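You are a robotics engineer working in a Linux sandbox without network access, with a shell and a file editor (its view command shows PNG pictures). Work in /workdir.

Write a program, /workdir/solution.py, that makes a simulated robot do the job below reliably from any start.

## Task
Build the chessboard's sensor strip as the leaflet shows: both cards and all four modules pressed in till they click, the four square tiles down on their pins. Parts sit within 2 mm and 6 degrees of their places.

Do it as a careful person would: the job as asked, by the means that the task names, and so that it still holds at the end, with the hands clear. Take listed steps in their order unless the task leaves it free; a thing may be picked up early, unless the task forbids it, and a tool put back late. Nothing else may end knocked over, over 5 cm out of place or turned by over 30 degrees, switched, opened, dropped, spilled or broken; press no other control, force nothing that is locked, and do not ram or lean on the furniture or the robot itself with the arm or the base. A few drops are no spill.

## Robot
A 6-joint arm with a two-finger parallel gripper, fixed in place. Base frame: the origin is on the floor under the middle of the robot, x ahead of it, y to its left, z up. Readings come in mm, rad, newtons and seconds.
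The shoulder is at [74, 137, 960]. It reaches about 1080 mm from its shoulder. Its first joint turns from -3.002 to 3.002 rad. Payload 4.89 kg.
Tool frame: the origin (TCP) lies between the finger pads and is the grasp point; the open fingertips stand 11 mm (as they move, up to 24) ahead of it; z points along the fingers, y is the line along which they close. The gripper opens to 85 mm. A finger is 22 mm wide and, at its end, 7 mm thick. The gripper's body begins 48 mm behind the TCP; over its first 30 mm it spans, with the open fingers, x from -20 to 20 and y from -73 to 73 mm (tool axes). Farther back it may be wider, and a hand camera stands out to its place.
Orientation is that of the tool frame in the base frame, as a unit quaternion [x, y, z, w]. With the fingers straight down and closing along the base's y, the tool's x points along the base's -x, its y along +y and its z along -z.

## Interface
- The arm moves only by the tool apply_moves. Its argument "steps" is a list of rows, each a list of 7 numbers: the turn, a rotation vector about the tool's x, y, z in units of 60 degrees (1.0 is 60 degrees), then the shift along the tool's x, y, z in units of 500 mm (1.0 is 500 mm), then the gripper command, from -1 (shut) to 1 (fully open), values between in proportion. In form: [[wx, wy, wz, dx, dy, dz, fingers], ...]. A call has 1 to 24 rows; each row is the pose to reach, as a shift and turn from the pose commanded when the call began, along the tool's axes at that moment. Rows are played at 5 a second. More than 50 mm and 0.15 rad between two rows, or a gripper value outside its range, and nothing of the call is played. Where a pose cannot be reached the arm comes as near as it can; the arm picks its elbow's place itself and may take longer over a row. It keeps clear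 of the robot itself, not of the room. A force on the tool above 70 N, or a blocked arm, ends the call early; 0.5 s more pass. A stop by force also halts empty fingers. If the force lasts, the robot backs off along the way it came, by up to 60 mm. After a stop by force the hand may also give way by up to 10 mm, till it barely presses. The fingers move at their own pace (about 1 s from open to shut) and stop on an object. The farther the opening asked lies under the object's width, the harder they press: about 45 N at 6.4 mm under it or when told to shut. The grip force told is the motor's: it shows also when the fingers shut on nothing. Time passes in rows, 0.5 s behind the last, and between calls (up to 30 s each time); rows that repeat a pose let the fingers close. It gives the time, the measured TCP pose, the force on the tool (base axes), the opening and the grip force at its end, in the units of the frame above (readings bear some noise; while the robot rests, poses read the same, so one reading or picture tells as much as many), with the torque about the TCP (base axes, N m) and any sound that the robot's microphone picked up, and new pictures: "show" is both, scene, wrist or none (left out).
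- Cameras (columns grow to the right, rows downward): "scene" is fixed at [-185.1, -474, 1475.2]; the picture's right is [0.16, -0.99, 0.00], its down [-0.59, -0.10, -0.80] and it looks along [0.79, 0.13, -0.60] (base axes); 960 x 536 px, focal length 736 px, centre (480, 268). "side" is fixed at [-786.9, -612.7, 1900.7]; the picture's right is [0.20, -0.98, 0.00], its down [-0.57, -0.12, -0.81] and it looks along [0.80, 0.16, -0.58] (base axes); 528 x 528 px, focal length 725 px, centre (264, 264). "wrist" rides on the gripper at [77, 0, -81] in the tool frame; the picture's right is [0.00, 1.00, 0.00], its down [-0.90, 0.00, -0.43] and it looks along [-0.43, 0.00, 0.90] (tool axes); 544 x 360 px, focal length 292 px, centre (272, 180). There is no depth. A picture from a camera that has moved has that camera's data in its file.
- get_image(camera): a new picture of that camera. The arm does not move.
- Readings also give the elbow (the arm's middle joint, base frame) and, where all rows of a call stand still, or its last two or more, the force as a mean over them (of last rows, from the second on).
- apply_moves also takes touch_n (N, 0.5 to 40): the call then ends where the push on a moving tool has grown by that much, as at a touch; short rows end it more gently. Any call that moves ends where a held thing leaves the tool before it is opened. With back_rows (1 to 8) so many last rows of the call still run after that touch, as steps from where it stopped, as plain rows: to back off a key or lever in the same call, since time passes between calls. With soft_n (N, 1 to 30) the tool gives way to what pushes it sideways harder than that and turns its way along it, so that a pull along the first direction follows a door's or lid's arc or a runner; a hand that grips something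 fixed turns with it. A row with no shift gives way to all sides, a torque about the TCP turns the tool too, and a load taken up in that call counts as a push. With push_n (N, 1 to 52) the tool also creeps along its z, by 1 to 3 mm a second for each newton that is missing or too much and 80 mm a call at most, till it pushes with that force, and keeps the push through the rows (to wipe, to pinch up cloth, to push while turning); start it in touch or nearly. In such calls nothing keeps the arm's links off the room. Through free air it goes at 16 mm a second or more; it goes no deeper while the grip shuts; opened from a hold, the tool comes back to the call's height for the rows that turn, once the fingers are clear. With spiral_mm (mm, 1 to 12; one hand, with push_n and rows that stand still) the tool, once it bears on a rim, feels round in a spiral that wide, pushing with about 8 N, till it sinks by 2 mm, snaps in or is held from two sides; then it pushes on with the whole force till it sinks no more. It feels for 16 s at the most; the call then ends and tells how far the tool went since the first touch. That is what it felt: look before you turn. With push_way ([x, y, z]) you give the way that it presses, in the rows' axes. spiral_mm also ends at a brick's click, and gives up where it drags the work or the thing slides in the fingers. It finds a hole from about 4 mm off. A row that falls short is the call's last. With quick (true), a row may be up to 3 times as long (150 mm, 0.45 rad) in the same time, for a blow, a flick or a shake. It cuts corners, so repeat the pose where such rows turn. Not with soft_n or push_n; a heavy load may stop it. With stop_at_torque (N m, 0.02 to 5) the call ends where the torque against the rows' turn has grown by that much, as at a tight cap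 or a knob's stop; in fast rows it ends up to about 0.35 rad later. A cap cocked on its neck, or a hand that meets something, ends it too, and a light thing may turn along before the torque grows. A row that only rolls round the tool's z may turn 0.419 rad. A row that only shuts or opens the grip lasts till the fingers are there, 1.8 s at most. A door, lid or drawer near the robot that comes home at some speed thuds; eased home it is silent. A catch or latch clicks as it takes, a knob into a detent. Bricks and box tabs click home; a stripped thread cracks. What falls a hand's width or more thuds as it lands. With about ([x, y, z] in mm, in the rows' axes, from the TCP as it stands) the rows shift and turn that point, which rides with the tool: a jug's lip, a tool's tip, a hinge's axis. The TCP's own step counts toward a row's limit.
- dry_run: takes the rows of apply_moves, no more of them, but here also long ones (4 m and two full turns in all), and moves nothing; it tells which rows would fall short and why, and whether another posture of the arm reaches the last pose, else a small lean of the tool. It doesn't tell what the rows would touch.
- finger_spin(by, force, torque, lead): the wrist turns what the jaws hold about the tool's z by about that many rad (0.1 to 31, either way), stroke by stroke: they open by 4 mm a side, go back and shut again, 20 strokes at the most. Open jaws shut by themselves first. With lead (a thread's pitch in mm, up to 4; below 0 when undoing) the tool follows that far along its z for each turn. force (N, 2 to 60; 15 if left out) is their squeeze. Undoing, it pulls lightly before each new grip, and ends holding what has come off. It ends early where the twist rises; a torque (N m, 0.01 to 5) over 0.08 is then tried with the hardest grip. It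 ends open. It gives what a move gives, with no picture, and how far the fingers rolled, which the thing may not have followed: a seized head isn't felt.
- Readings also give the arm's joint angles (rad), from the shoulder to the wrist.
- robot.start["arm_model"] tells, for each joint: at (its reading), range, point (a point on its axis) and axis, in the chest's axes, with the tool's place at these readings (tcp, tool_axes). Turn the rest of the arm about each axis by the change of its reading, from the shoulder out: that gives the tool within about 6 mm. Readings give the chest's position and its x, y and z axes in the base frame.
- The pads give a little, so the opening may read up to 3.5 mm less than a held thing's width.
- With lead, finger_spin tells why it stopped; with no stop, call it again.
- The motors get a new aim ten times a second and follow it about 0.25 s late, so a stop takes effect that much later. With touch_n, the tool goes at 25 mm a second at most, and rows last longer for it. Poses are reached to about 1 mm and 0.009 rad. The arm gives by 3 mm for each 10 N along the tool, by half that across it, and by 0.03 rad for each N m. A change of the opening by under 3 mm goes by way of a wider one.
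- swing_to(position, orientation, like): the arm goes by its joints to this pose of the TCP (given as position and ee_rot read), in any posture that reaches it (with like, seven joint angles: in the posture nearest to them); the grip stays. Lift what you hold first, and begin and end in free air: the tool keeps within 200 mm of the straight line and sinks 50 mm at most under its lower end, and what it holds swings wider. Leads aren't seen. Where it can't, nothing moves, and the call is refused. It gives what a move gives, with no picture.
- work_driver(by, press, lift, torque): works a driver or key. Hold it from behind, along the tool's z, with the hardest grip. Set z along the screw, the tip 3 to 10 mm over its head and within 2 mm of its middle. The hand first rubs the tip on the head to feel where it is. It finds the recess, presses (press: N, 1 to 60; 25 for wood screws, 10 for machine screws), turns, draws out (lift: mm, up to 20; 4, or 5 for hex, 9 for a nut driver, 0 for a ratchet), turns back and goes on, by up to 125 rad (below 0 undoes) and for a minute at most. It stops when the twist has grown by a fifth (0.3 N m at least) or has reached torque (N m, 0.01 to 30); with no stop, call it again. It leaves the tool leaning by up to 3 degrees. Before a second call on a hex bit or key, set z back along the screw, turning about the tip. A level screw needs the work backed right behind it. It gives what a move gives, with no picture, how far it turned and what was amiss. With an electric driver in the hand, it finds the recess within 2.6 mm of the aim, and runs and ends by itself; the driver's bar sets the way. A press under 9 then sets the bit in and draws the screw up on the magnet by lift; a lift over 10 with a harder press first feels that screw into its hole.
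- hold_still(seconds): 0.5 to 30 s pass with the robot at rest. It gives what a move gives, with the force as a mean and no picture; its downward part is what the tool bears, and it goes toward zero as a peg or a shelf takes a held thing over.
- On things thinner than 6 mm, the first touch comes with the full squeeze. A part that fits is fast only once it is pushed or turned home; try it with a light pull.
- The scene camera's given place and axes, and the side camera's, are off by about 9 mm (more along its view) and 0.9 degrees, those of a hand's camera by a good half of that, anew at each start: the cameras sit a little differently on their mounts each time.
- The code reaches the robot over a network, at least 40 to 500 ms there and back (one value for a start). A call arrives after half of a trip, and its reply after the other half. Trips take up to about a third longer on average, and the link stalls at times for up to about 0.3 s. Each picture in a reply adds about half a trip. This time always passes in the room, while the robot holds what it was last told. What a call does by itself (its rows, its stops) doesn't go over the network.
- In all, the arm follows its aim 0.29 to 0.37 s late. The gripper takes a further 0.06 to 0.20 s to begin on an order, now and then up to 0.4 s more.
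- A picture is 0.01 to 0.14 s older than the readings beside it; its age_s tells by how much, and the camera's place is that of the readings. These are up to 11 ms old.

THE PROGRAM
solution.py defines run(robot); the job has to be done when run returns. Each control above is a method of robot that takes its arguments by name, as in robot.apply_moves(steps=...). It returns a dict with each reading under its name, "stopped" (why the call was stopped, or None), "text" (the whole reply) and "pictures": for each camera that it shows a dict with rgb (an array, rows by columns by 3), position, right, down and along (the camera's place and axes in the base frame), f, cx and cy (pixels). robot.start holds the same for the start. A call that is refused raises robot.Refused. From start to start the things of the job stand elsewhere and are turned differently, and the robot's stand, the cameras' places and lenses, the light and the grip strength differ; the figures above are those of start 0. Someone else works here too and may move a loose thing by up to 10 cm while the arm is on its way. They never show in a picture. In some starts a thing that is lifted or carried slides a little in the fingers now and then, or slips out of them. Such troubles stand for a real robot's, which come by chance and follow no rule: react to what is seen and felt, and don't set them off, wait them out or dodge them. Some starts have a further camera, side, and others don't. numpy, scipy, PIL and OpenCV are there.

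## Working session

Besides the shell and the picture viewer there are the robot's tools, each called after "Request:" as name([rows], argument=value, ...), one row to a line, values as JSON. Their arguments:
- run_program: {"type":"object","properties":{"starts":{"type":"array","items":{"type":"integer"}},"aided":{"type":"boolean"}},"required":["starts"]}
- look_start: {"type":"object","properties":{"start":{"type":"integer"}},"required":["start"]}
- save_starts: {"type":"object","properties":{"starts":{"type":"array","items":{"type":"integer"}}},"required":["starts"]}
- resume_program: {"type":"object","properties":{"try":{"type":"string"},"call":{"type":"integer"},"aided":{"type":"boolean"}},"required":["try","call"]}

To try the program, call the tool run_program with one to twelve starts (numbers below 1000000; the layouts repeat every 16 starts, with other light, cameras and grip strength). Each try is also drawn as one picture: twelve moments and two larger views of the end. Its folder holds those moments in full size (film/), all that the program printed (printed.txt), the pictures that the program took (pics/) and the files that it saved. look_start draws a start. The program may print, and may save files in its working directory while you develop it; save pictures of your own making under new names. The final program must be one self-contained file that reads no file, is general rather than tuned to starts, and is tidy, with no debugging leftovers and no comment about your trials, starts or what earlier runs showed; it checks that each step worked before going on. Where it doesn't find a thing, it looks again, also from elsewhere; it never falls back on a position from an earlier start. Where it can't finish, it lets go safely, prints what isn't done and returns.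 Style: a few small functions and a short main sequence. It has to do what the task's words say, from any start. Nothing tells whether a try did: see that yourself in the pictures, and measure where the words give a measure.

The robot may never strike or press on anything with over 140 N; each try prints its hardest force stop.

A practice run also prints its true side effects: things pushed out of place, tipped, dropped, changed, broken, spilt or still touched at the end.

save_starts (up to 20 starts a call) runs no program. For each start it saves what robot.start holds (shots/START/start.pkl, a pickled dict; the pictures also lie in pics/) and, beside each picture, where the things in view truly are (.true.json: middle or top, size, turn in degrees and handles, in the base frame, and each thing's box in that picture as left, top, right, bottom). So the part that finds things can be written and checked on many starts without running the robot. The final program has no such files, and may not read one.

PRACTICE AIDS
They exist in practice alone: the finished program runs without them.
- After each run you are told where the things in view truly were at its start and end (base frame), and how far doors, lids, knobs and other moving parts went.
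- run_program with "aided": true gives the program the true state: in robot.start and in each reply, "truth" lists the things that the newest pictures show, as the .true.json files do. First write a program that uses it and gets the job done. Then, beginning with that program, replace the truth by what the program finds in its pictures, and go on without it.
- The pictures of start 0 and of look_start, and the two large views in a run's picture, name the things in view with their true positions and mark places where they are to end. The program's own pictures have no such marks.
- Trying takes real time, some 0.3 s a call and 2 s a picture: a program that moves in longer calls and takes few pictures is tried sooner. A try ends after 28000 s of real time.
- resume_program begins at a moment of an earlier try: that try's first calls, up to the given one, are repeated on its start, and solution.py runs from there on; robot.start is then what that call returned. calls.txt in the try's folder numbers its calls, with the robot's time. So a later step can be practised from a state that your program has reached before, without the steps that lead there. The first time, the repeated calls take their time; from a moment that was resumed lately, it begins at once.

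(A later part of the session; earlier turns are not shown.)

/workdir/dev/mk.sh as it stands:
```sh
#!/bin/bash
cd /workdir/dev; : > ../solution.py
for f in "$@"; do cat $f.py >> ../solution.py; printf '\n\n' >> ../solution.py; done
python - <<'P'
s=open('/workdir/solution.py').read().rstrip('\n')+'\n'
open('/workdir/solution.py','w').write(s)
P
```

```bash
cd /workdir/dev; ls; wc -l *.py; cat mkd.sh; cat geom.py hand.py
```

```text
base.py
beep.pkl
bench.py
cal.pkl
carrier_fit.py
dbg.py
find.py
fit0.py
geom.py
hand.py
job.py
judge.py
lib.py
mk.sh
mkd.sh
plan.py
show.py
t1.py
t10.py
t11.py
t2.py
t3.py
t4.py
t5.py
t6.py
t7.py
t8.py
t9.py
t_beep.py
t_data.py
t_phys.py
t_phys2.py
t_plan.py
t_pose.py
things.py
vision.py
wb.pkl
    40 base.py
   185 bench.py
    41 carrier_fit.py
    79 dbg.py
   307 find.py
    45 fit0.py
   171 geom.py
   216 hand.py
   215 job.py
    11 judge.py
    39 lib.py
   112 plan.py
    24 show.py
    12 t1.py
    22 t10.py
    15 t11.py
    10 t2.py
    69 t3.py
    36 t4.py
    13 t5.py
    11 t6.py
    33 t7.py
    19 t8.py
    23 t9.py
    38 t_beep.py
    43 t_data.py
    60 t_phys.py
    65 t_phys2.py
    20 t_plan.py
    20 t_pose.py
   143 things.py
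   130 vision.py
  2267 total
#!/bin/bash
/workdir/dev/mk.sh geom hand things vision find bench plan job "$@"; cd /tmp && python -c "
import sys; sys.path.insert(0,'/workdir'); import solution"
import itertools

import cv2
import numpy as np
from scipy import ndimage
from scipy.optimize import least_squares
from scipy.spatial.transform import Rotation

EX, EY, EZ = np.eye(3)
CORNERS = np.array(list(itertools.product((-1, 1), repeat=3)))
PAINTS = ("red", "blue", "green", "orange", "brown", "cream", "black", "any")


# ---------------------------------------------------------------- poses (4 x 4 matrices, mm)

def pose(at=(0, 0, 0), axes=None):
    out = np.eye(4)
    out[:3, 3] = at
    if axes is not None:
        out[:3, :3] = axes
    return out


def turn(axis, degrees):
    return pose(axes=Rotation.from_rotvec(np.radians(degrees) * np.asarray(axis, float)).as_matrix())


def nudge(six):
    """The pose for a shift (mm) and a rotation vector (rad)."""
    return pose(six[:3], Rotation.from_rotvec(six[3:]).as_matrix())


def six_of(move):
    return np.r_[move[:3, 3], Rotation.from_matrix(move[:3, :3]).as_rotvec()]


def inv(p):
    return pose(-p[:3, :3].T @ p[:3, 3], p[:3, :3].T)


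def carry(p, points):
    return points @ p[:3, :3].T + p[:3, 3]


def unit(v):
    return v / (np.linalg.norm(v, axis=-1, keepdims=True) + 1e-12)


def angle(a, b):
    return np.degrees(np.arccos(np.clip(np.sum(unit(a) * unit(b), -1), -1, 1)))


def bearing(v):
    return np.degrees(np.arctan2(v[1], v[0]))


def gap(a, b):
    """Distance (mm) and angle (degrees) between two poses."""
    six = six_of(inv(a) @ b)
    return np.linalg.norm(six[:3]), np.degrees(np.linalg.norm(six[3:]))


def spread(low, high, step):
    count = max(1, int(round((high - low) / step)))
    return low + (np.arange(count) + 0.5) * (high - low) / count


# ---------------------------------------------------------------- shapes

class Shape:
    """A rigid thing as solids, sampled edges and sampled coloured skin."""

    def __init__(self, step=2.0):
        self.step, self.solids, self._edges, self._skin = step, [], [], []

    def edge(self, at, along, face, other, smooth=False, bright=(0, 0, 0)):
        """Edge points between two faces; bright points to the lighter side, where that is known."""
        at = np.atleast_2d(at)
        columns = [np.broadcast_to(c, at.shape) for c in (at, along, face, other, bright)]
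        self._edges.append(np.hstack(columns + [np.full((len(at), 1), smooth)]))

    def line(self, a, b, face, other, **more):
        length = np.linalg.norm(b - a)
        margin = min(0.8, length / 3)
        self.edge(a + spread(margin, length - margin, self.step)[:, None] * unit(b - a), unit(b - a), face, other, **more)

    def outline(self, middle, half, face=EZ, bright=0):
        """A flat rectangle's border; bright is 1 if it is lighter than what lies round it, -1 if darker."""
        middle, half = np.array(middle, float), np.array(half, float)
        i, j = np.nonzero(np.abs(face) < 0.5)[0]
        for (a, b), side in itertools.product(((i, j), (j, i)), (-1, 1)):
            out, run = side * np.eye(3)[a], np.eye(3)[b] * half[b]
            self.line(middle + out * half[a] - run, middle + out * half[a] + run, face, face, bright=-bright * out)

    def ring(self, middle, radius, face=EZ, rim=False, bright=0):
        a = spread(0, 2 * np.pi, min(0.6, self.step / radius))
        out = np.c_[np.cos(a), np.sin(a), 0 * a]
        self.edge(middle + radius * out, np.cross(EZ, out), face, out if rim else face, bright=-bright * out)

    def solid(self, low, high, round_=False):
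        low, high = np.array(low, float), np.array(high, float)
        self.solids.append(((low + high) / 2, (high - low) / 2, round_))
        return self.solids[-1][:2]

    def skin(self, at, face, area, paint):
        self._skin.append(np.c_[at, np.broadcast_to(face, at.shape), np.full((len(at), 2), (area / len(at), PAINTS.index(paint)))])

    def box(self, low, high, paint, sides=None, top=None):
        middle, half = self.solid(low, high)
        axes = np.eye(3)
        for k, i, j in ((0, 1, 2), (1, 2, 0), (2, 0, 1)):
            for a, b in itertools.product((-1, 1), repeat=2):
                mid = middle + a * half[i] * axes[i] + b * half[j] * axes[j]
                self.line(mid - half[k] * axes[k], mid + half[k] * axes[k], a * axes[i], b * axes[j])
            steps = [spread(-half[n], half[n], 1.5 * self.step) for n in (i, j)]
            grid = np.array([a * axes[i] + b * axes[j] for a, b in itertools.product(*steps)])
            for side in (-1, 1):
                colour = (sides if k < 2 else top if side > 0 else None) or paint
                self.skin(middle + side * half[k] * axes[k] + grid, side * axes[k], 4 * half[i] * half[j], colour)

    def drum(self, x, y, radius, low, high, paint):
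        self.solid((x - radius, y - radius, low), (x + radius, y + radius, high), True)
        grid = np.array(list(itertools.product(spread(-radius, radius, 1.5 * self.step), repeat=2)))
        grid = grid[np.hypot(*grid.T) < radius] + (x, y)
        for z, face in ((low, -EZ), (high, EZ)):
            self.ring(np.array([x, y, z]), radius, face, rim=True)
            self.skin(np.c_[grid, np.full(len(grid), z)], face, np.pi * radius ** 2, paint)
        for a in np.arange(0, 360, 10):
            before, out, after = (turn(EZ, a + d)[:3, 0] for d in (-5, 0, 5))
            foot = np.array([x, y, low]) + radius * out
            self.line(foot, foot + (high - low) * EZ, before, after, smooth=True)
            self.skin(foot + np.outer(spread(0, high - low, 3 * self.step), EZ), out, radius * (high - low) / 5.7, paint)

    def repaint(self, middle, half, paint):
        for skin in self._skin:
            skin[np.all(np.abs(skin[:, :3] - middle) <= half, 1), 7] = PAINTS.index(paint)

    def done(self):
        e = np.vstack(self._edges)
        self.at, self.along, self.face, self.other, self.bright = (e[:, k:k + 3] for k in range(0, 15, 3))
        self.smooth = e[:, 15] > 0
        if self._skin:
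            s = np.vstack(self._skin)
            self.spots, self.normals, self.areas, self.paints = s[:, :3], s[:, 3:6], s[:, 6], s[:, 7].astype(int)
        return self


def blocked(solids, eye, points, slack=0.3):
    """Which points are hidden from the eye by a solid (all in one frame)."""
    ray = points - eye
    ray = np.where(np.abs(ray) < 1e-9, 1e-9, ray)
    end = 1 - slack / np.linalg.norm(ray, axis=-1)
    hidden = np.zeros(ray.shape[:-1], bool)
    for middle, half, round_ in solids:
        half, start = np.maximum(half - slack / 3, 0.01), eye - middle
        a, b = (-half - start) / ray, (half - start) / ray
        near, far = np.minimum(a, b), np.maximum(a, b)
        if round_:
            qa, qb = np.sum(ray[..., :2] ** 2, -1), np.sum(ray[..., :2] * start[..., :2], -1)
            root = np.sqrt(np.maximum(qb ** 2 - qa * (np.sum(start[..., :2] ** 2, -1) - half[0] ** 2), 0))
            near[..., 0], far[..., 0] = (-qb - root) / qa, (-qb + root) / qa
        near, far = near.max(-1), far.min(-1)
        hidden |= (near < far) & (near < end) & (far > 0)
    return hidden


def facing_edges(shape, eye, which=slice(None)):
    """Which edge points of a shape an eye in the shape's frame sees."""
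    toward = unit(eye - shape.at[which])
    a, b = np.sum(toward * shape.face[which], -1), np.sum(toward * shape.other[which], -1)
    return np.where(shape.smooth[which], a * b < 0, np.maximum(a, b) > 0.12) & ~blocked(shape.solids, eye, shape.at[which])
# ---------------------------------------------------------------- the hand's own build

OPEN = 85.0
GIVE = 0.4  # mm for each newton
CAMERA_AT = np.array([77.0, 0, -81])
CAMERA_ALONG = np.array([-0.431, 0, 0.902])


def tip_ahead(opening):
    """How far the fingertips stand ahead of the TCP: they swing on links."""
    return np.sqrt(57.5 ** 2 - (opening / 2 - 5.5) ** 2) - 33


def down(yaw):
    """Fingers down, the camera standing out toward yaw (degrees)."""
    return turn(EZ, yaw) @ turn(EX, 180)


def finger_solids(opening):
    """Boxes round the fingers, for what they hide from the hand's camera."""
    tip, inner = tip_ahead(opening), opening / 2
    boxes = ((12, inner + 4, 5, tip - 19, 20), (14, inner + 10, 5, tip - 30, 18), (19, inner + 17, 16, tip - 62, 20),
             (19, inner / 2 + 42, 15, tip - 79, 16))
    return [(np.array([0, side * y, z]), np.array([hx, hy, hz]), False) for hx, y, hy, z, hz in boxes for side in (-1, 1)]


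def hand_balls(opening):
    """Balls (x, y, z, radius) in the tool frame that stand for the hand."""
    tip, inner = tip_ahead(opening), opening / 2
    balls = []
    for side in (-1, 1):
        balls += [(x, side * (inner + y), tip - 0.5, 0.5) for x in (-10.5, -5, 0, 5, 10.5) for y in (0.5, 6.5)]
        balls += [(x, side * (inner + 3.5), tip - z, 3.5) for x in (-7.5, 0, 7.5) for z in (5, 11, 18, 25, 32)]
        balls += [(x, side * (inner + y), tip - z, 4) for x in (-4, 4) for y, z in ((5.5, 8), (8, 15), (8, 24), (8, 34))]
        balls += [(x, side * (inner + y), tip - 50, 10) for x in (-10, 10) for y in (6, 21)]
        balls += [(x, side * y, z, 12) for x in (-8, 8) for y, z in ((inner / 3 + 47, -60), (inner / 4 + 50, -82), (22, -59))]
    balls += [(0, 0, z, 42) for z in range(-105, -300, -30)]
    balls += [(83, 0, -93, 23), (55, 0, -112, 14), (-44, 0, -94, 20), (-44, 0, -114, 20)]
    return np.array(balls)


def posture(tools, shoulder):
    """For tool poses: the stretch of the arm (mm), the last joint's angle (degrees) and balls round the wrist."""
    x, z = tools[..., :3, 0], tools[..., :3, 2]
    wrist = tools[..., :3, 3] - 242 * z
    out = wrist - shoulder
    swing = np.arctan2(out[..., 1], out[..., 0]) - np.arcsin(134 / np.maximum(np.hypot(out[..., 0], out[..., 1]), 135))
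    aside = np.stack([-np.sin(swing), np.cos(swing), 0 * swing], -1)
    link = unit(np.cross(z, aside))
    forearm_end = wrist - 100 * link - 134 * aside
    roll = np.degrees(np.arctan2(np.sum(x * np.cross(link, z), -1), -np.sum(x * link, -1)))
    balls = np.stack([wrist - 100 * link, forearm_end, forearm_end - 30 * aside], -2)
    return np.linalg.norm(forearm_end - shoulder, axis=-1), roll, balls


def distance(obstacles, points):
    """Least signed distance from points to obstacles, each a pose with a box or a cylinder in it."""
    least = np.full(points.shape[:-1], 200.0)
    flat = points.reshape(-1, 3)
    low, high = flat.min(0), flat.max(0)
    for place, (middle, half, round_) in obstacles:
        centre, span = carry(place, middle), np.abs(place[:3, :3]) @ half
        if np.any(centre - span > high + 70) or np.any(centre + span < low - 70):
            continue
        local = (points - centre) @ place[:3, :3]
        over = np.abs(local) - half
        if round_:
            over = np.stack([np.hypot(local[..., 0], local[..., 1]) - half[0], over[..., 2]], -1)
        least = np.minimum(least, np.linalg.norm(np.maximum(over, 0), axis=-1) + np.minimum(over.max(-1), 0))
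    return least


def placed(poses, points):
    """Points carried by each of many poses."""
    return points @ np.swapaxes(poses[:, :3, :3], 1, 2) + poses[:, None, :3, 3]


def clearance(tools, opening, obstacles):
    """For each tool pose, the room between the hand and the obstacles; its bulky parts keep a margin."""
    balls = hand_balls(opening)
    margin = balls[:, 3] + np.clip(balls[:, 3] - 6, 0, 5)
    return (distance(obstacles, placed(tools, balls[:, :3])) - margin).min(1)


def raised(p, by):
    return pose((0, 0, by)) @ p


def backed(tool, by):
    return tool @ pose((0, 0, -by))


class Trouble(Exception):
    """Something did not go as planned."""


class Hand:
    """The arm, moved by poses in the base frame.

    It crosses the table above ceiling and clear of what is tall, and counts the latches that it hears shut and open."""

    def __init__(self, robot):
        self.robot, self.latched = robot, 0
        self.shoulder = np.array(robot.start["chest position"]) + robot.start["arm_model"]["point"][0]
        self.read(robot.start)
        self.aim, self.asked, self.rests = self.now, OPEN, 1
        self.ceiling, self.tall = self.now[2, 3] - 100, []

    def read(self, reply):
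        self.reply, self.opening = reply, reply["opening"]
        self.now = pose(reply["position"], Rotation.from_quat(reply["ee_rot"]).as_matrix())
        heard = str(reply.get("heard"))
        self.latched += heard.count("snap") + heard.count("click") - heard.count("pop")

    def strain(self, tools, obstacles=()):
        """A cost for each tool pose: 0 where the arm is at ease, infinite where it cannot go."""
        stretch, roll, wrist = posture(tools, self.shoulder)
        able = (stretch > 205) & (stretch < 800) & (np.abs(roll) < 166) & (distance(obstacles, wrist).min(1) > 75)
        return np.where(able, (roll / 250) ** 2 + np.clip((330 - stretch) / 80, 0, 9) + np.clip((stretch - 770) / 40, 0, 9), np.inf)

    def rows(self, poses):
        """Rows for these poses; the rotation vectors run on past a half turn without a jump."""
        rows, spin = [], np.zeros(3)
        for six in (six_of(inv(self.aim) @ p) for p in poses):
            spin = min(six[3:], six[3:] - 2 * np.pi * unit(six[3:]), key=lambda v: np.linalg.norm(v - spin))
            rows.append(np.r_[spin / np.radians(60), six[:3] / 500, np.clip(2 * self.asked / OPEN - 1, -1, 1)].tolist())
        return rows

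    def play(self, poses, opening=None, show="none", **options):
        """Go through the poses, one to a row; gives why the arm stopped early, if it did."""
        self.asked = self.asked if opening is None else opening
        for first in range(0, len(poses), 24):
            batch, last = poses[first:first + 24], first + 24 >= len(poses)
            self.read(self.robot.apply_moves(steps=self.rows(batch), show=show if last else "none", **options))
            elsewhere = self.reply["stopped"] or "push_n" in options or gap(self.now, batch[-1])[0] > 12
            self.aim, self.rests = (self.now, 0) if elsewhere else (batch[-1], self.rests)
            if self.reply["stopped"]:
                break
            if elsewhere and not last:
                return self.play(self.way(self.aim, poses[first + 24]) + poses[first + 25:], show=show, **options)
        return self.reply["stopped"]

    def way(self, start, goal, step=45.0):
        """Poses from start to goal; the hand rolls the way round that the last joint allows."""
        def split(tool):
            lean = Rotation.align_vectors([tool[:3, 2]], [-EZ])[0]
            return np.r_[tool[:3, 3], lean.as_rotvec()], bearing(lean.inv().apply(tool[:3, 0]))

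        (a, yaw_a), (b, yaw_b) = split(start), split(goal)
        swing = (bearing(b[:3] - self.shoulder) - bearing(a[:3] - self.shoulder) + 180) % 360 - 180
        roll = posture(start, self.shoulder)[1] - posture(goal, self.shoulder)[1] + swing
        roll += (yaw_b - yaw_a - roll + 180) % 360 - 180
        count = np.ceil(max(np.linalg.norm(b[:3] - a[:3]) / step, np.hypot(np.linalg.norm(b[3:] - a[3:]), np.radians(roll)) / 0.135, 1))
        return [nudge(a + (b - a) * t) @ down(yaw_a + roll * t) for t in np.arange(1, count + 1) / count]

    def route(self, start, goal):
        """Poses that lead up till the whole hand is above the ceiling, across, and down to the goal."""
        balls = hand_balls(min(self.asked, 30))
        floor = self.ceiling + max(np.max(balls[:, 3] - balls[:, :3] @ end[2, :3]) for end in (start, goal))
        for floor in floor + np.arange(0, 121, 40):
            stops = [start] + [raised(end, floor - end[2, 3]) for end in (start, goal) if end[2, 3] < floor - 3] + [goal]
            poses = [p for a, b in zip(stops, stops[1:]) for p in self.way(a, b)]
            room = clearance(np.array(poses), OPEN, self.tall)
            if room.min() > min(room[0], room[-1], 10) - 1:
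                break
        return poses

    def can_visit(self, *goals):
        """Asks the robot whether its arm gets to these poses one after the other."""
        poses = [p for a, b in zip((self.aim,) + goals, goals) for p in self.route(a, b)]
        chosen = np.unique(np.linspace(len(poses) - 1, 0, 23).round().astype(int))
        try:
            return "would fall short" not in self.robot.dry_run(steps=self.rows([poses[k] for k in chosen]))
        except self.robot.Refused:
            return False

    def follow(self, poses, opening=None, **options):
        """Go through the poses and come to rest on the last, or raise Trouble. Each rest shows where the arm truly aims."""
        stopped = self.play(poses + poses[-1:] * 2, opening, **options)
        off = gap(self.now, poses[-1])
        if stopped or off[0] > 8 or off[1] > 4:
            self.aim, self.rests = self.now, 0
            raise Trouble(str(stopped or "the arm fell short").split(";")[0])
        self.rests += 1
        self.aim = self.aim @ nudge(six_of(inv(self.aim) @ self.now) * max(1 / self.rests, 0.3))

    def line(self, goal, opening=None, step=20.0, **options):
        self.follow(self.way(self.aim, goal, step), opening, **options)

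    def travel(self, goal, opening=None, **options):
        self.follow(self.route(self.aim, goal), opening, **options)

    def feel(self, goal, newtons, step=1.5):
        """Go toward the goal till something is touched; gives whether it was."""
        return bool(self.play(self.way(self.aim, goal, step), touch_n=newtons))

    def press(self, newtons, rows=6, **options):
        """Push straight down with this force, then ease off: the arm aims deeper than it stands while it pushes."""
        stopped = self.play([self.aim] * rows, push_n=newtons, push_way=[float(c) for c in -self.aim[2, :3]], **options)
        if not stopped:
            self.aim = raised(self.now, -GIVE * max(self.reply["contact_force"][2], 0))
            self.play([raised(self.now, -0.8)] * 2)

    def rise(self, by):
        self.play(self.way(self.aim, raised(self.aim, by), 20))
        self.aim, self.rests = self.now, 0

    def grip(self, opening, **options):
        self.play([self.aim], opening, **options)


def looking(at, yaw, tilt, away, below=0.0):
    """The tool pose that shows a point from this far; with tilt the camera comes down to a lower view."""
    axes = down(yaw) @ turn(EY, -tilt)
    ray = carry(turn(EY, -below), CAMERA_ALONG)
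    return pose(at) @ axes @ pose(-CAMERA_AT - away * ray)
```

```bash
cd /workdir/dev; cat things.py vision.py
```

```text
# ---------------------------------------------------------------- the kit
# A part's origin is the middle of its foot, z points up, x runs along its contact blade.
# The carrier's origin is the middle of its underside, x runs from the posts to the module sockets.

BLADE = 6.3
RIM, POST_TOP, PIN_TOP = 23.6, 39.3, 48.0
SOCKETS = ((-122.5, 0, 23.3), (-14.5, 0, 23.3), (92, 22, 22.3), (148, 22, 10.3), (90, -28, 13.3), (146, -28, 18.3))
BOARD_THICK = 14.0
RAILS = ((125, -95, 17), (215, -95, 9), (300, -95, 12), (300, -25, 21), (300, 40, 22), (300, 105, 22))
POSTS = [(-149.5 + 54 * k, y) for k in range(4) for y in (-19.5, 19.5)]


def carrier_shape():
    s = Shape(3.0)
    s.solid((-180, -50, 0), (180, 50, 14.2))
    for out, run in ((EX * 176, EY * 46), (EY * 46, EX * 176)):
        for side, (z, face) in itertools.product((out, -out), ((14.2, -EZ), (15.5, EZ))):
            s.line(side - run + z * EZ, side + run + z * EZ, face, unit(side), smooth=True, bright=unit(side))
    for x, y, half in SOCKETS:
        s.solid((x - half, y - 5.3, 14), (x + half, y + 5.3, RIM))
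        s.outline((x, y, RIM), (half + 0.1, 5.4, 0), bright=1)
        s.outline((x, y, RIM), (half - 3.15, 2.15, 0), bright=-1)
    for x, y in POSTS:
        s.solid((x - 6, y - 6, 14), (x + 6, y + 6, POST_TOP), True)
        s.solid((x - 2.5, y - 2.5, POST_TOP), (x + 2.5, y + 2.5, PIN_TOP), True)
    return s.done()


def board_shape():
    s = Shape(6.0)
    s.solid((-380, -155, -BOARD_THICK), (380, 155, 0))
    s.outline((0, 0, 0), (380, 155, 0))
    for (x, y, half), side in itertools.product(RAILS, (-5.7, 5.7)):
        s.solid((x - half, y + side - 2.7, 0), (x + half, y + side + 2.7, 7))
        s.outline((x, y + side, 7), (half, 2.7, 0), bright=1)
    return s.done()


def plug_shape(blade):
    s = Shape()
    s.box((-blade, -2, 0), (blade, 2, BLADE), "black", "any")
    return s


def card_shape():
    s = plug_shape(20)
    s.box((-40, -10, BLADE), (40, 10, 16.5), "black", top="red")
    s.outline((0, 0, 17.3), (5.3, 4.3, 0), bright=-1)
    for x in (-27, 27):
        s.solid((x - 3.5, -3.5, 16), (x + 3.5, 3.5, 19.3), True)
        s.ring(np.array([x, 0, 19.3]), 2.4, bright=-1)
    return s.done()


def processor_shape():
    s = plug_shape(19)
    s.box((-23, -9.9, BLADE), (23, 9.9, 16.2), "blue")
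    s.box((-8, -7, 16.2), (8, 7, 18.6), "any")
    for x in (-16, 16):
        s.outline((x, 0, 16.9), (3.2, 4.1, 0))
        s.repaint((x, 0, 16.2), (3.2, 4.1, 1), "any")
    return s.done()


def beeper_shape():
    s = plug_shape(7)
    s.drum(0, 0, 11.85, BLADE, 17.9, "black")
    s.ring(np.array([0, 0, 18.2]), 2, bright=1)
    return s.done()


def block_shape(ways, paint):
    s = plug_shape(2.5 * ways)
    s.box((-2.5 * ways - 1.85, -7.85, BLADE), (2.5 * ways + 1.85, 7.85, 20.9), paint)
    for x in spread(-2.5 * ways, 2.5 * ways, 5):
        s.ring(np.array([x, 0, 21]), 1.7)
        for side in (-1, 1):
            s.outline((x, side * 8, 11.7), (1.5, 0, 2), side * EY, bright=-1)
    s.repaint((0, 0, 21), (2.5 * ways, 1.7, 1), "any")
    s.repaint((0, 0, 11.7), (2.5 * ways, 9, 2), "any")
    return s.done()


def tile_shape(paint):
    s = Shape()
    s.box((-26.4, -26.4, 0.2), (26.4, 26.4, 9.8), paint, "any")
    for (y, radius), (z, face) in itertools.product(((-19.6, 2.8), (0, 3.3), (19.6, 2.8)), ((9.8, EZ), (0.2, -EZ))):
        s.ring(np.array([0, y, z]), radius, face, bright=-1)
    return s.done()


SIGHTS = np.array([(np.cos(a) * np.sqrt(1 - z * z), np.sin(a) * np.sqrt(1 - z * z), z)
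                   for z in spread(-1, 1, 2 / 24) for a in spread(-np.pi, np.pi, np.pi / 24)])


def sight_number(toward):
    """The nearest of SIGHTS for unit vectors."""
    level = np.clip((toward[:, 2] + 1) * 12, 0, 23).astype(int)
    return 48 * level + np.clip((np.arctan2(toward[:, 1], toward[:, 0]) / np.pi + 1) * 24, 0, 47).astype(int)


class Kind:
    """A sort of part: its shape, the body that the fingers hold, and the paints that give it away."""

    def __init__(self, name, shape, *paints):
        self.name, self.shape, self.paints = name, shape, [PAINTS.index(paint) for paint in paints]
        self.middle, self.half, self.round = max(shape.solids, key=lambda solid: solid[1].prod())
        self.flat = "tile" in name
        self.corners = np.vstack([middle + half * CORNERS for middle, half, _ in shape.solids])
        if self.round:
            self.corners = shape.at[::3]
        self.radius = np.linalg.norm(self.half[:2])
        self.crown = shape.at[np.abs(shape.at[:, 0]) < 11, 2].max()
        self.tabulate()

    def tabulate(self):
        """Thin out skin and edges, and note how much each point counts when seen from each direction."""
        shape, chance = self.shape, np.random.default_rng(0)
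        spots, edges = (chance.permutation(len(p))[:count] for p, count in ((shape.spots, 240), (shape.at, 180)))
        self.probes = np.vstack([shape.spots[spots], shape.at[edges], shape.at[edges] + shape.along[edges]]).astype(np.float32)
        self.spot_paints = shape.paints[spots]
        eyes = self.middle + 180 * SIGHTS[:, None]
        facing = np.sum(unit(eyes - shape.spots[spots]) * shape.normals[spots], -1)
        shown = np.maximum(facing, 0) * shape.areas[spots] * ~blocked(shape.solids, eyes, shape.spots[spots])
        lined = facing_edges(shape, eyes, edges)
        self.spot_weights, self.edge_weights = (np.float32(w / w.sum(1).mean()) for w in (shown, lined))


CARRIER, BOARD = carrier_shape(), board_shape()
CARD = Kind("sensor card", card_shape(), "red", "black")
DARK_TILE = Kind("dark square tile", tile_shape("brown"), "brown")
LIGHT_TILE = Kind("light square tile", tile_shape("cream"), "cream")
PROCESSOR = Kind("processor module", processor_shape(), "blue")
BEEPER = Kind("beeper", beeper_shape(), "black")
ORANGE = Kind("orange terminal block", block_shape(4, "orange"), "orange")
GREEN = Kind("green terminal block", block_shape(6, "green"), "green")
KINDS = (LIGHT_TILE, DARK_TILE, PROCESSOR, GREEN, ORANGE, CARD, BEEPER)

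# The leaflet's steps in their order: each part with its seat on the carrier.
PLUG_SEATS = [pose((x, y, RIM - BLADE)) for x, y, _ in SOCKETS]
TILE_SEATS = [pose((x, 0, POST_TOP)) for x, _ in POSTS[::2]]
STEPS = list(zip((CARD, CARD, DARK_TILE, DARK_TILE, LIGHT_TILE, LIGHT_TILE, PROCESSOR, BEEPER, ORANGE, GREEN),
                 PLUG_SEATS[:2] + TILE_SEATS[::2] + TILE_SEATS[1::2] + PLUG_SEATS[2:]))
# ---------------------------------------------------------------- fitting shapes to pictures

class View:
    """One picture with its camera; mount is the hand camera's offset from its given place."""

    def __init__(self, reply, name="wrist", mount=np.eye(4)):
        p = reply["pictures"][name]
        self.rgb, self.focal, self.middle = p["rgb"].astype(np.float32), p["f"], np.array([p["cx"], p["cy"]]) - 0.5
        self.given = pose(p["position"], Rotation.from_matrix(np.array([p["right"], p["down"], p["along"]]).T).as_matrix())
        self.camera = self.given @ mount
        self.tool = pose(reply["position"], Rotation.from_quat(reply["ee_rot"]).as_matrix())
        self.fingers = [(self.tool, solid) for solid in finger_solids(reply["opening"])]
        self.size = np.array(self.rgb.shape[1::-1])

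    def pixels(self, local):
        """Pixels of points in the camera's frame."""
        return self.middle + self.focal * local[..., :2] / np.maximum(local[..., 2:], 1)

    def project(self, points):
        return self.pixels(carry(inv(self.camera), points))

    def on_level(self, pixels, z):
        """Where the rays through these pixels meet the height z."""
        rays = np.c_[(np.atleast_2d(pixels) - self.middle) / self.focal, np.ones(len(np.atleast_2d(pixels)))]
        rays = rays @ self.camera[:3, :3].T
        return self.camera[:3, 3] + rays * ((z - self.camera[2, 3]) / np.minimum(rays[:, 2:], -0.05))

    def shows(self, points, hiders=(), border=4):
        """Which points lie in the picture, hidden neither by the fingers nor by the hiders."""
        at = self.project(points)
        seen = np.all((at > border) & (at < self.size - 1 - border), -1)
        for place, solid in self.fingers + list(hiders):
            back = inv(place)
            seen &= ~blocked([solid], carry(back, self.camera[:3, 3]), carry(back, points))
        return seen

    def colours(self, pixels):
        grid = pixels.reshape(len(pixels), -1, 2).astype(np.float32)
        taken = cv2.remap(self.rgb, grid[..., 0], grid[..., 1], cv2.INTER_CUBIC, borderMode=cv2.BORDER_REPLICATE)
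        return taken.reshape(*pixels.shape[:-1], 3)


def solids_at(shape, place):
    return [(place, solid) for solid in shape.solids]


def find_edges(view, shape, place, reach, hiders=()):
    """For each visible edge point: the point, the picture's edge within reach pixels, its normal and its strength."""
    seen = facing_edges(shape, carry(inv(place), view.camera[:3, 3]))
    seen[seen] = view.shows(carry(place, shape.at[seen]), hiders, reach + 3)
    points = shape.at[seen]
    if not len(points):
        return points, np.zeros((0, 2)), np.zeros((0, 2)), np.zeros(0)
    at = view.project(carry(place, points))
    along = unit(view.project(carry(place, points + 0.1 * shape.along[seen])) - at)
    normal = np.c_[-along[:, 1], along[:, 0]]
    lighter = np.sign(np.sum((view.project(carry(place, points + 0.1 * shape.bright[seen])) - at) * normal, 1))[:, None]
    steps = np.arange(-reach - 1.5, reach + 1.6, 0.5)
    across = at[:, None] + steps[:, None] * normal[:, None]
    profile = sum(view.colours(across + k * along[:, None]) for k in (-1, 0, 1)) / 3
    change, steps = profile[:, 3:] - profile[:, :-3], (steps[3:] + steps[:-3]) / 2
    size = np.where(lighter == 0, np.linalg.norm(change, axis=2), np.maximum(change.sum(2) * lighter, 0) / 1.73)
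    peaks = (size[:, 1:-1] >= size[:, :-2]) & (size[:, 1:-1] > size[:, 2:])
    rows = np.arange(len(at))
    best = 1 + np.argmax(peaks * np.sqrt(size[:, 1:-1]) * np.exp(-(steps[1:-1] / reach) ** 2), 1)
    before, top, after = (size[rows, best + k] for k in (-1, 0, 1))
    offset = steps[best] + 0.25 * np.clip((before - after) / (before - 2 * top + after - 1e-6), -1, 1)
    strength = peaks[rows, best - 1] * np.clip((top - 4) / (6 + 0.15 * profile[rows, best + 1].mean(1)), 0, 1)
    return points, at + offset[:, None] * normal, normal, strength


def adjust(views, shape, place_in, sigmas, reaches, hiders=()):
    """Fit numbers (0 give or take sigmas) so that the shape at place_in(view, numbers) meets the pictures' edges.

    Gives the numbers and, for each view, the share of the shape's edge points that found an edge."""
    sigmas = np.asarray(sigmas, float)
    x, shares = np.zeros(len(sigmas)), []
    for reach in reaches:
        found = [find_edges(v, shape, place_in(v, x * sigmas), reach, hiders) for v in views]
        strength = np.concatenate([f[3] for f in found])

        def misses(y):
            return [np.sum((v.project(carry(place_in(v, y * sigmas), points)) - at) * normal, 1)
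                    for v, (points, at, normal, _) in zip(views, found)]

        miss = np.concatenate(misses(x))
        slopes = np.stack([np.concatenate(misses(x + 1e-3 * e)) - miss for e in np.eye(len(x))], 1) / 1e-3
        change = np.zeros(len(x))
        for width in (reach, reach / 2, reach / 3, reach / 4):
            weight = strength / (1 + ((miss + slopes @ change) / width) ** 2) ** 2 / (0.5 * reach) ** 2
            change = np.linalg.solve((slopes.T * weight) @ slopes + np.eye(len(x)), -(slopes.T * weight) @ miss - x)
        x = x + change
        shares = [np.sum(f[3] * np.exp(-(m / 0.8) ** 2)) / max(len(m), 20) for f, m in zip(found, misses(x))]
    return x * sigmas, np.array(shares)


def refine(views, shape, place, shift=5.0, degrees=8.0, reaches=(3, 3, 2, 2, 1.5), hiders=()):
    """The pose near place that fits the edges best; shift and degrees say how far off it may be, per axis."""
    sigmas = np.r_[np.broadcast_to(shift, 3), np.radians(np.broadcast_to(degrees, 3))]
    six, shares = adjust(views, shape, lambda view, x: place @ nudge(x), sigmas, reaches, hiders)
    return place @ nudge(six), shares


def fit_widely(view, shape, place, shift):
    """Fit a level shape that may be this far off, trying ever other starting points; gives its pose and share."""
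    best = place, 0.0
    for offset in sorted(itertools.product((0, -shift, shift), repeat=3), key=np.linalg.norm):
        fit, shares = refine([view], shape, place @ pose(offset), 8, (1, 1, 2), (12, 8, 8, 5, 3, 2))
        best = max(best, (fit, shares[0]), key=lambda pair: pair[1])
        if best[1] > 0.75:
            break
    return best


def calibrate(views, shape, place):
    """The hand camera's offset and the carrier's level pose, from views taken with the hand turned differently."""
    def place_in(view, x):
        return view.camera @ inv(view.given @ nudge(x[6:])) @ place @ nudge(x[:6])

    own = [(view, *fit_widely(view, shape, place, 14)) for view in views]
    sigmas = np.array([15, 15, 15, 3e-4, 3e-4, 0.05, 6, 6, 10, 0.02, 0.02, 0.02])
    corners = np.array([(x, y, 15.0) for x in (-150, 150) for y in (-45, 45)])

    def apart(x):
        gaps = [share ** 3 * (carry(place_in(view, x * sigmas), corners) - carry(fit, corners)) for view, fit, share in own]
        return np.r_[np.ravel(gaps), 0.3 * x]

    first = least_squares(apart, np.zeros(12), loss="soft_l1").x * sigmas
    more, shares = adjust(views, shape, lambda view, x: place_in(view, first + x), sigmas, (3, 2, 2, 1.5))
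    return nudge((first + more)[6:]), place @ nudge((first + more)[:6]), shares
```

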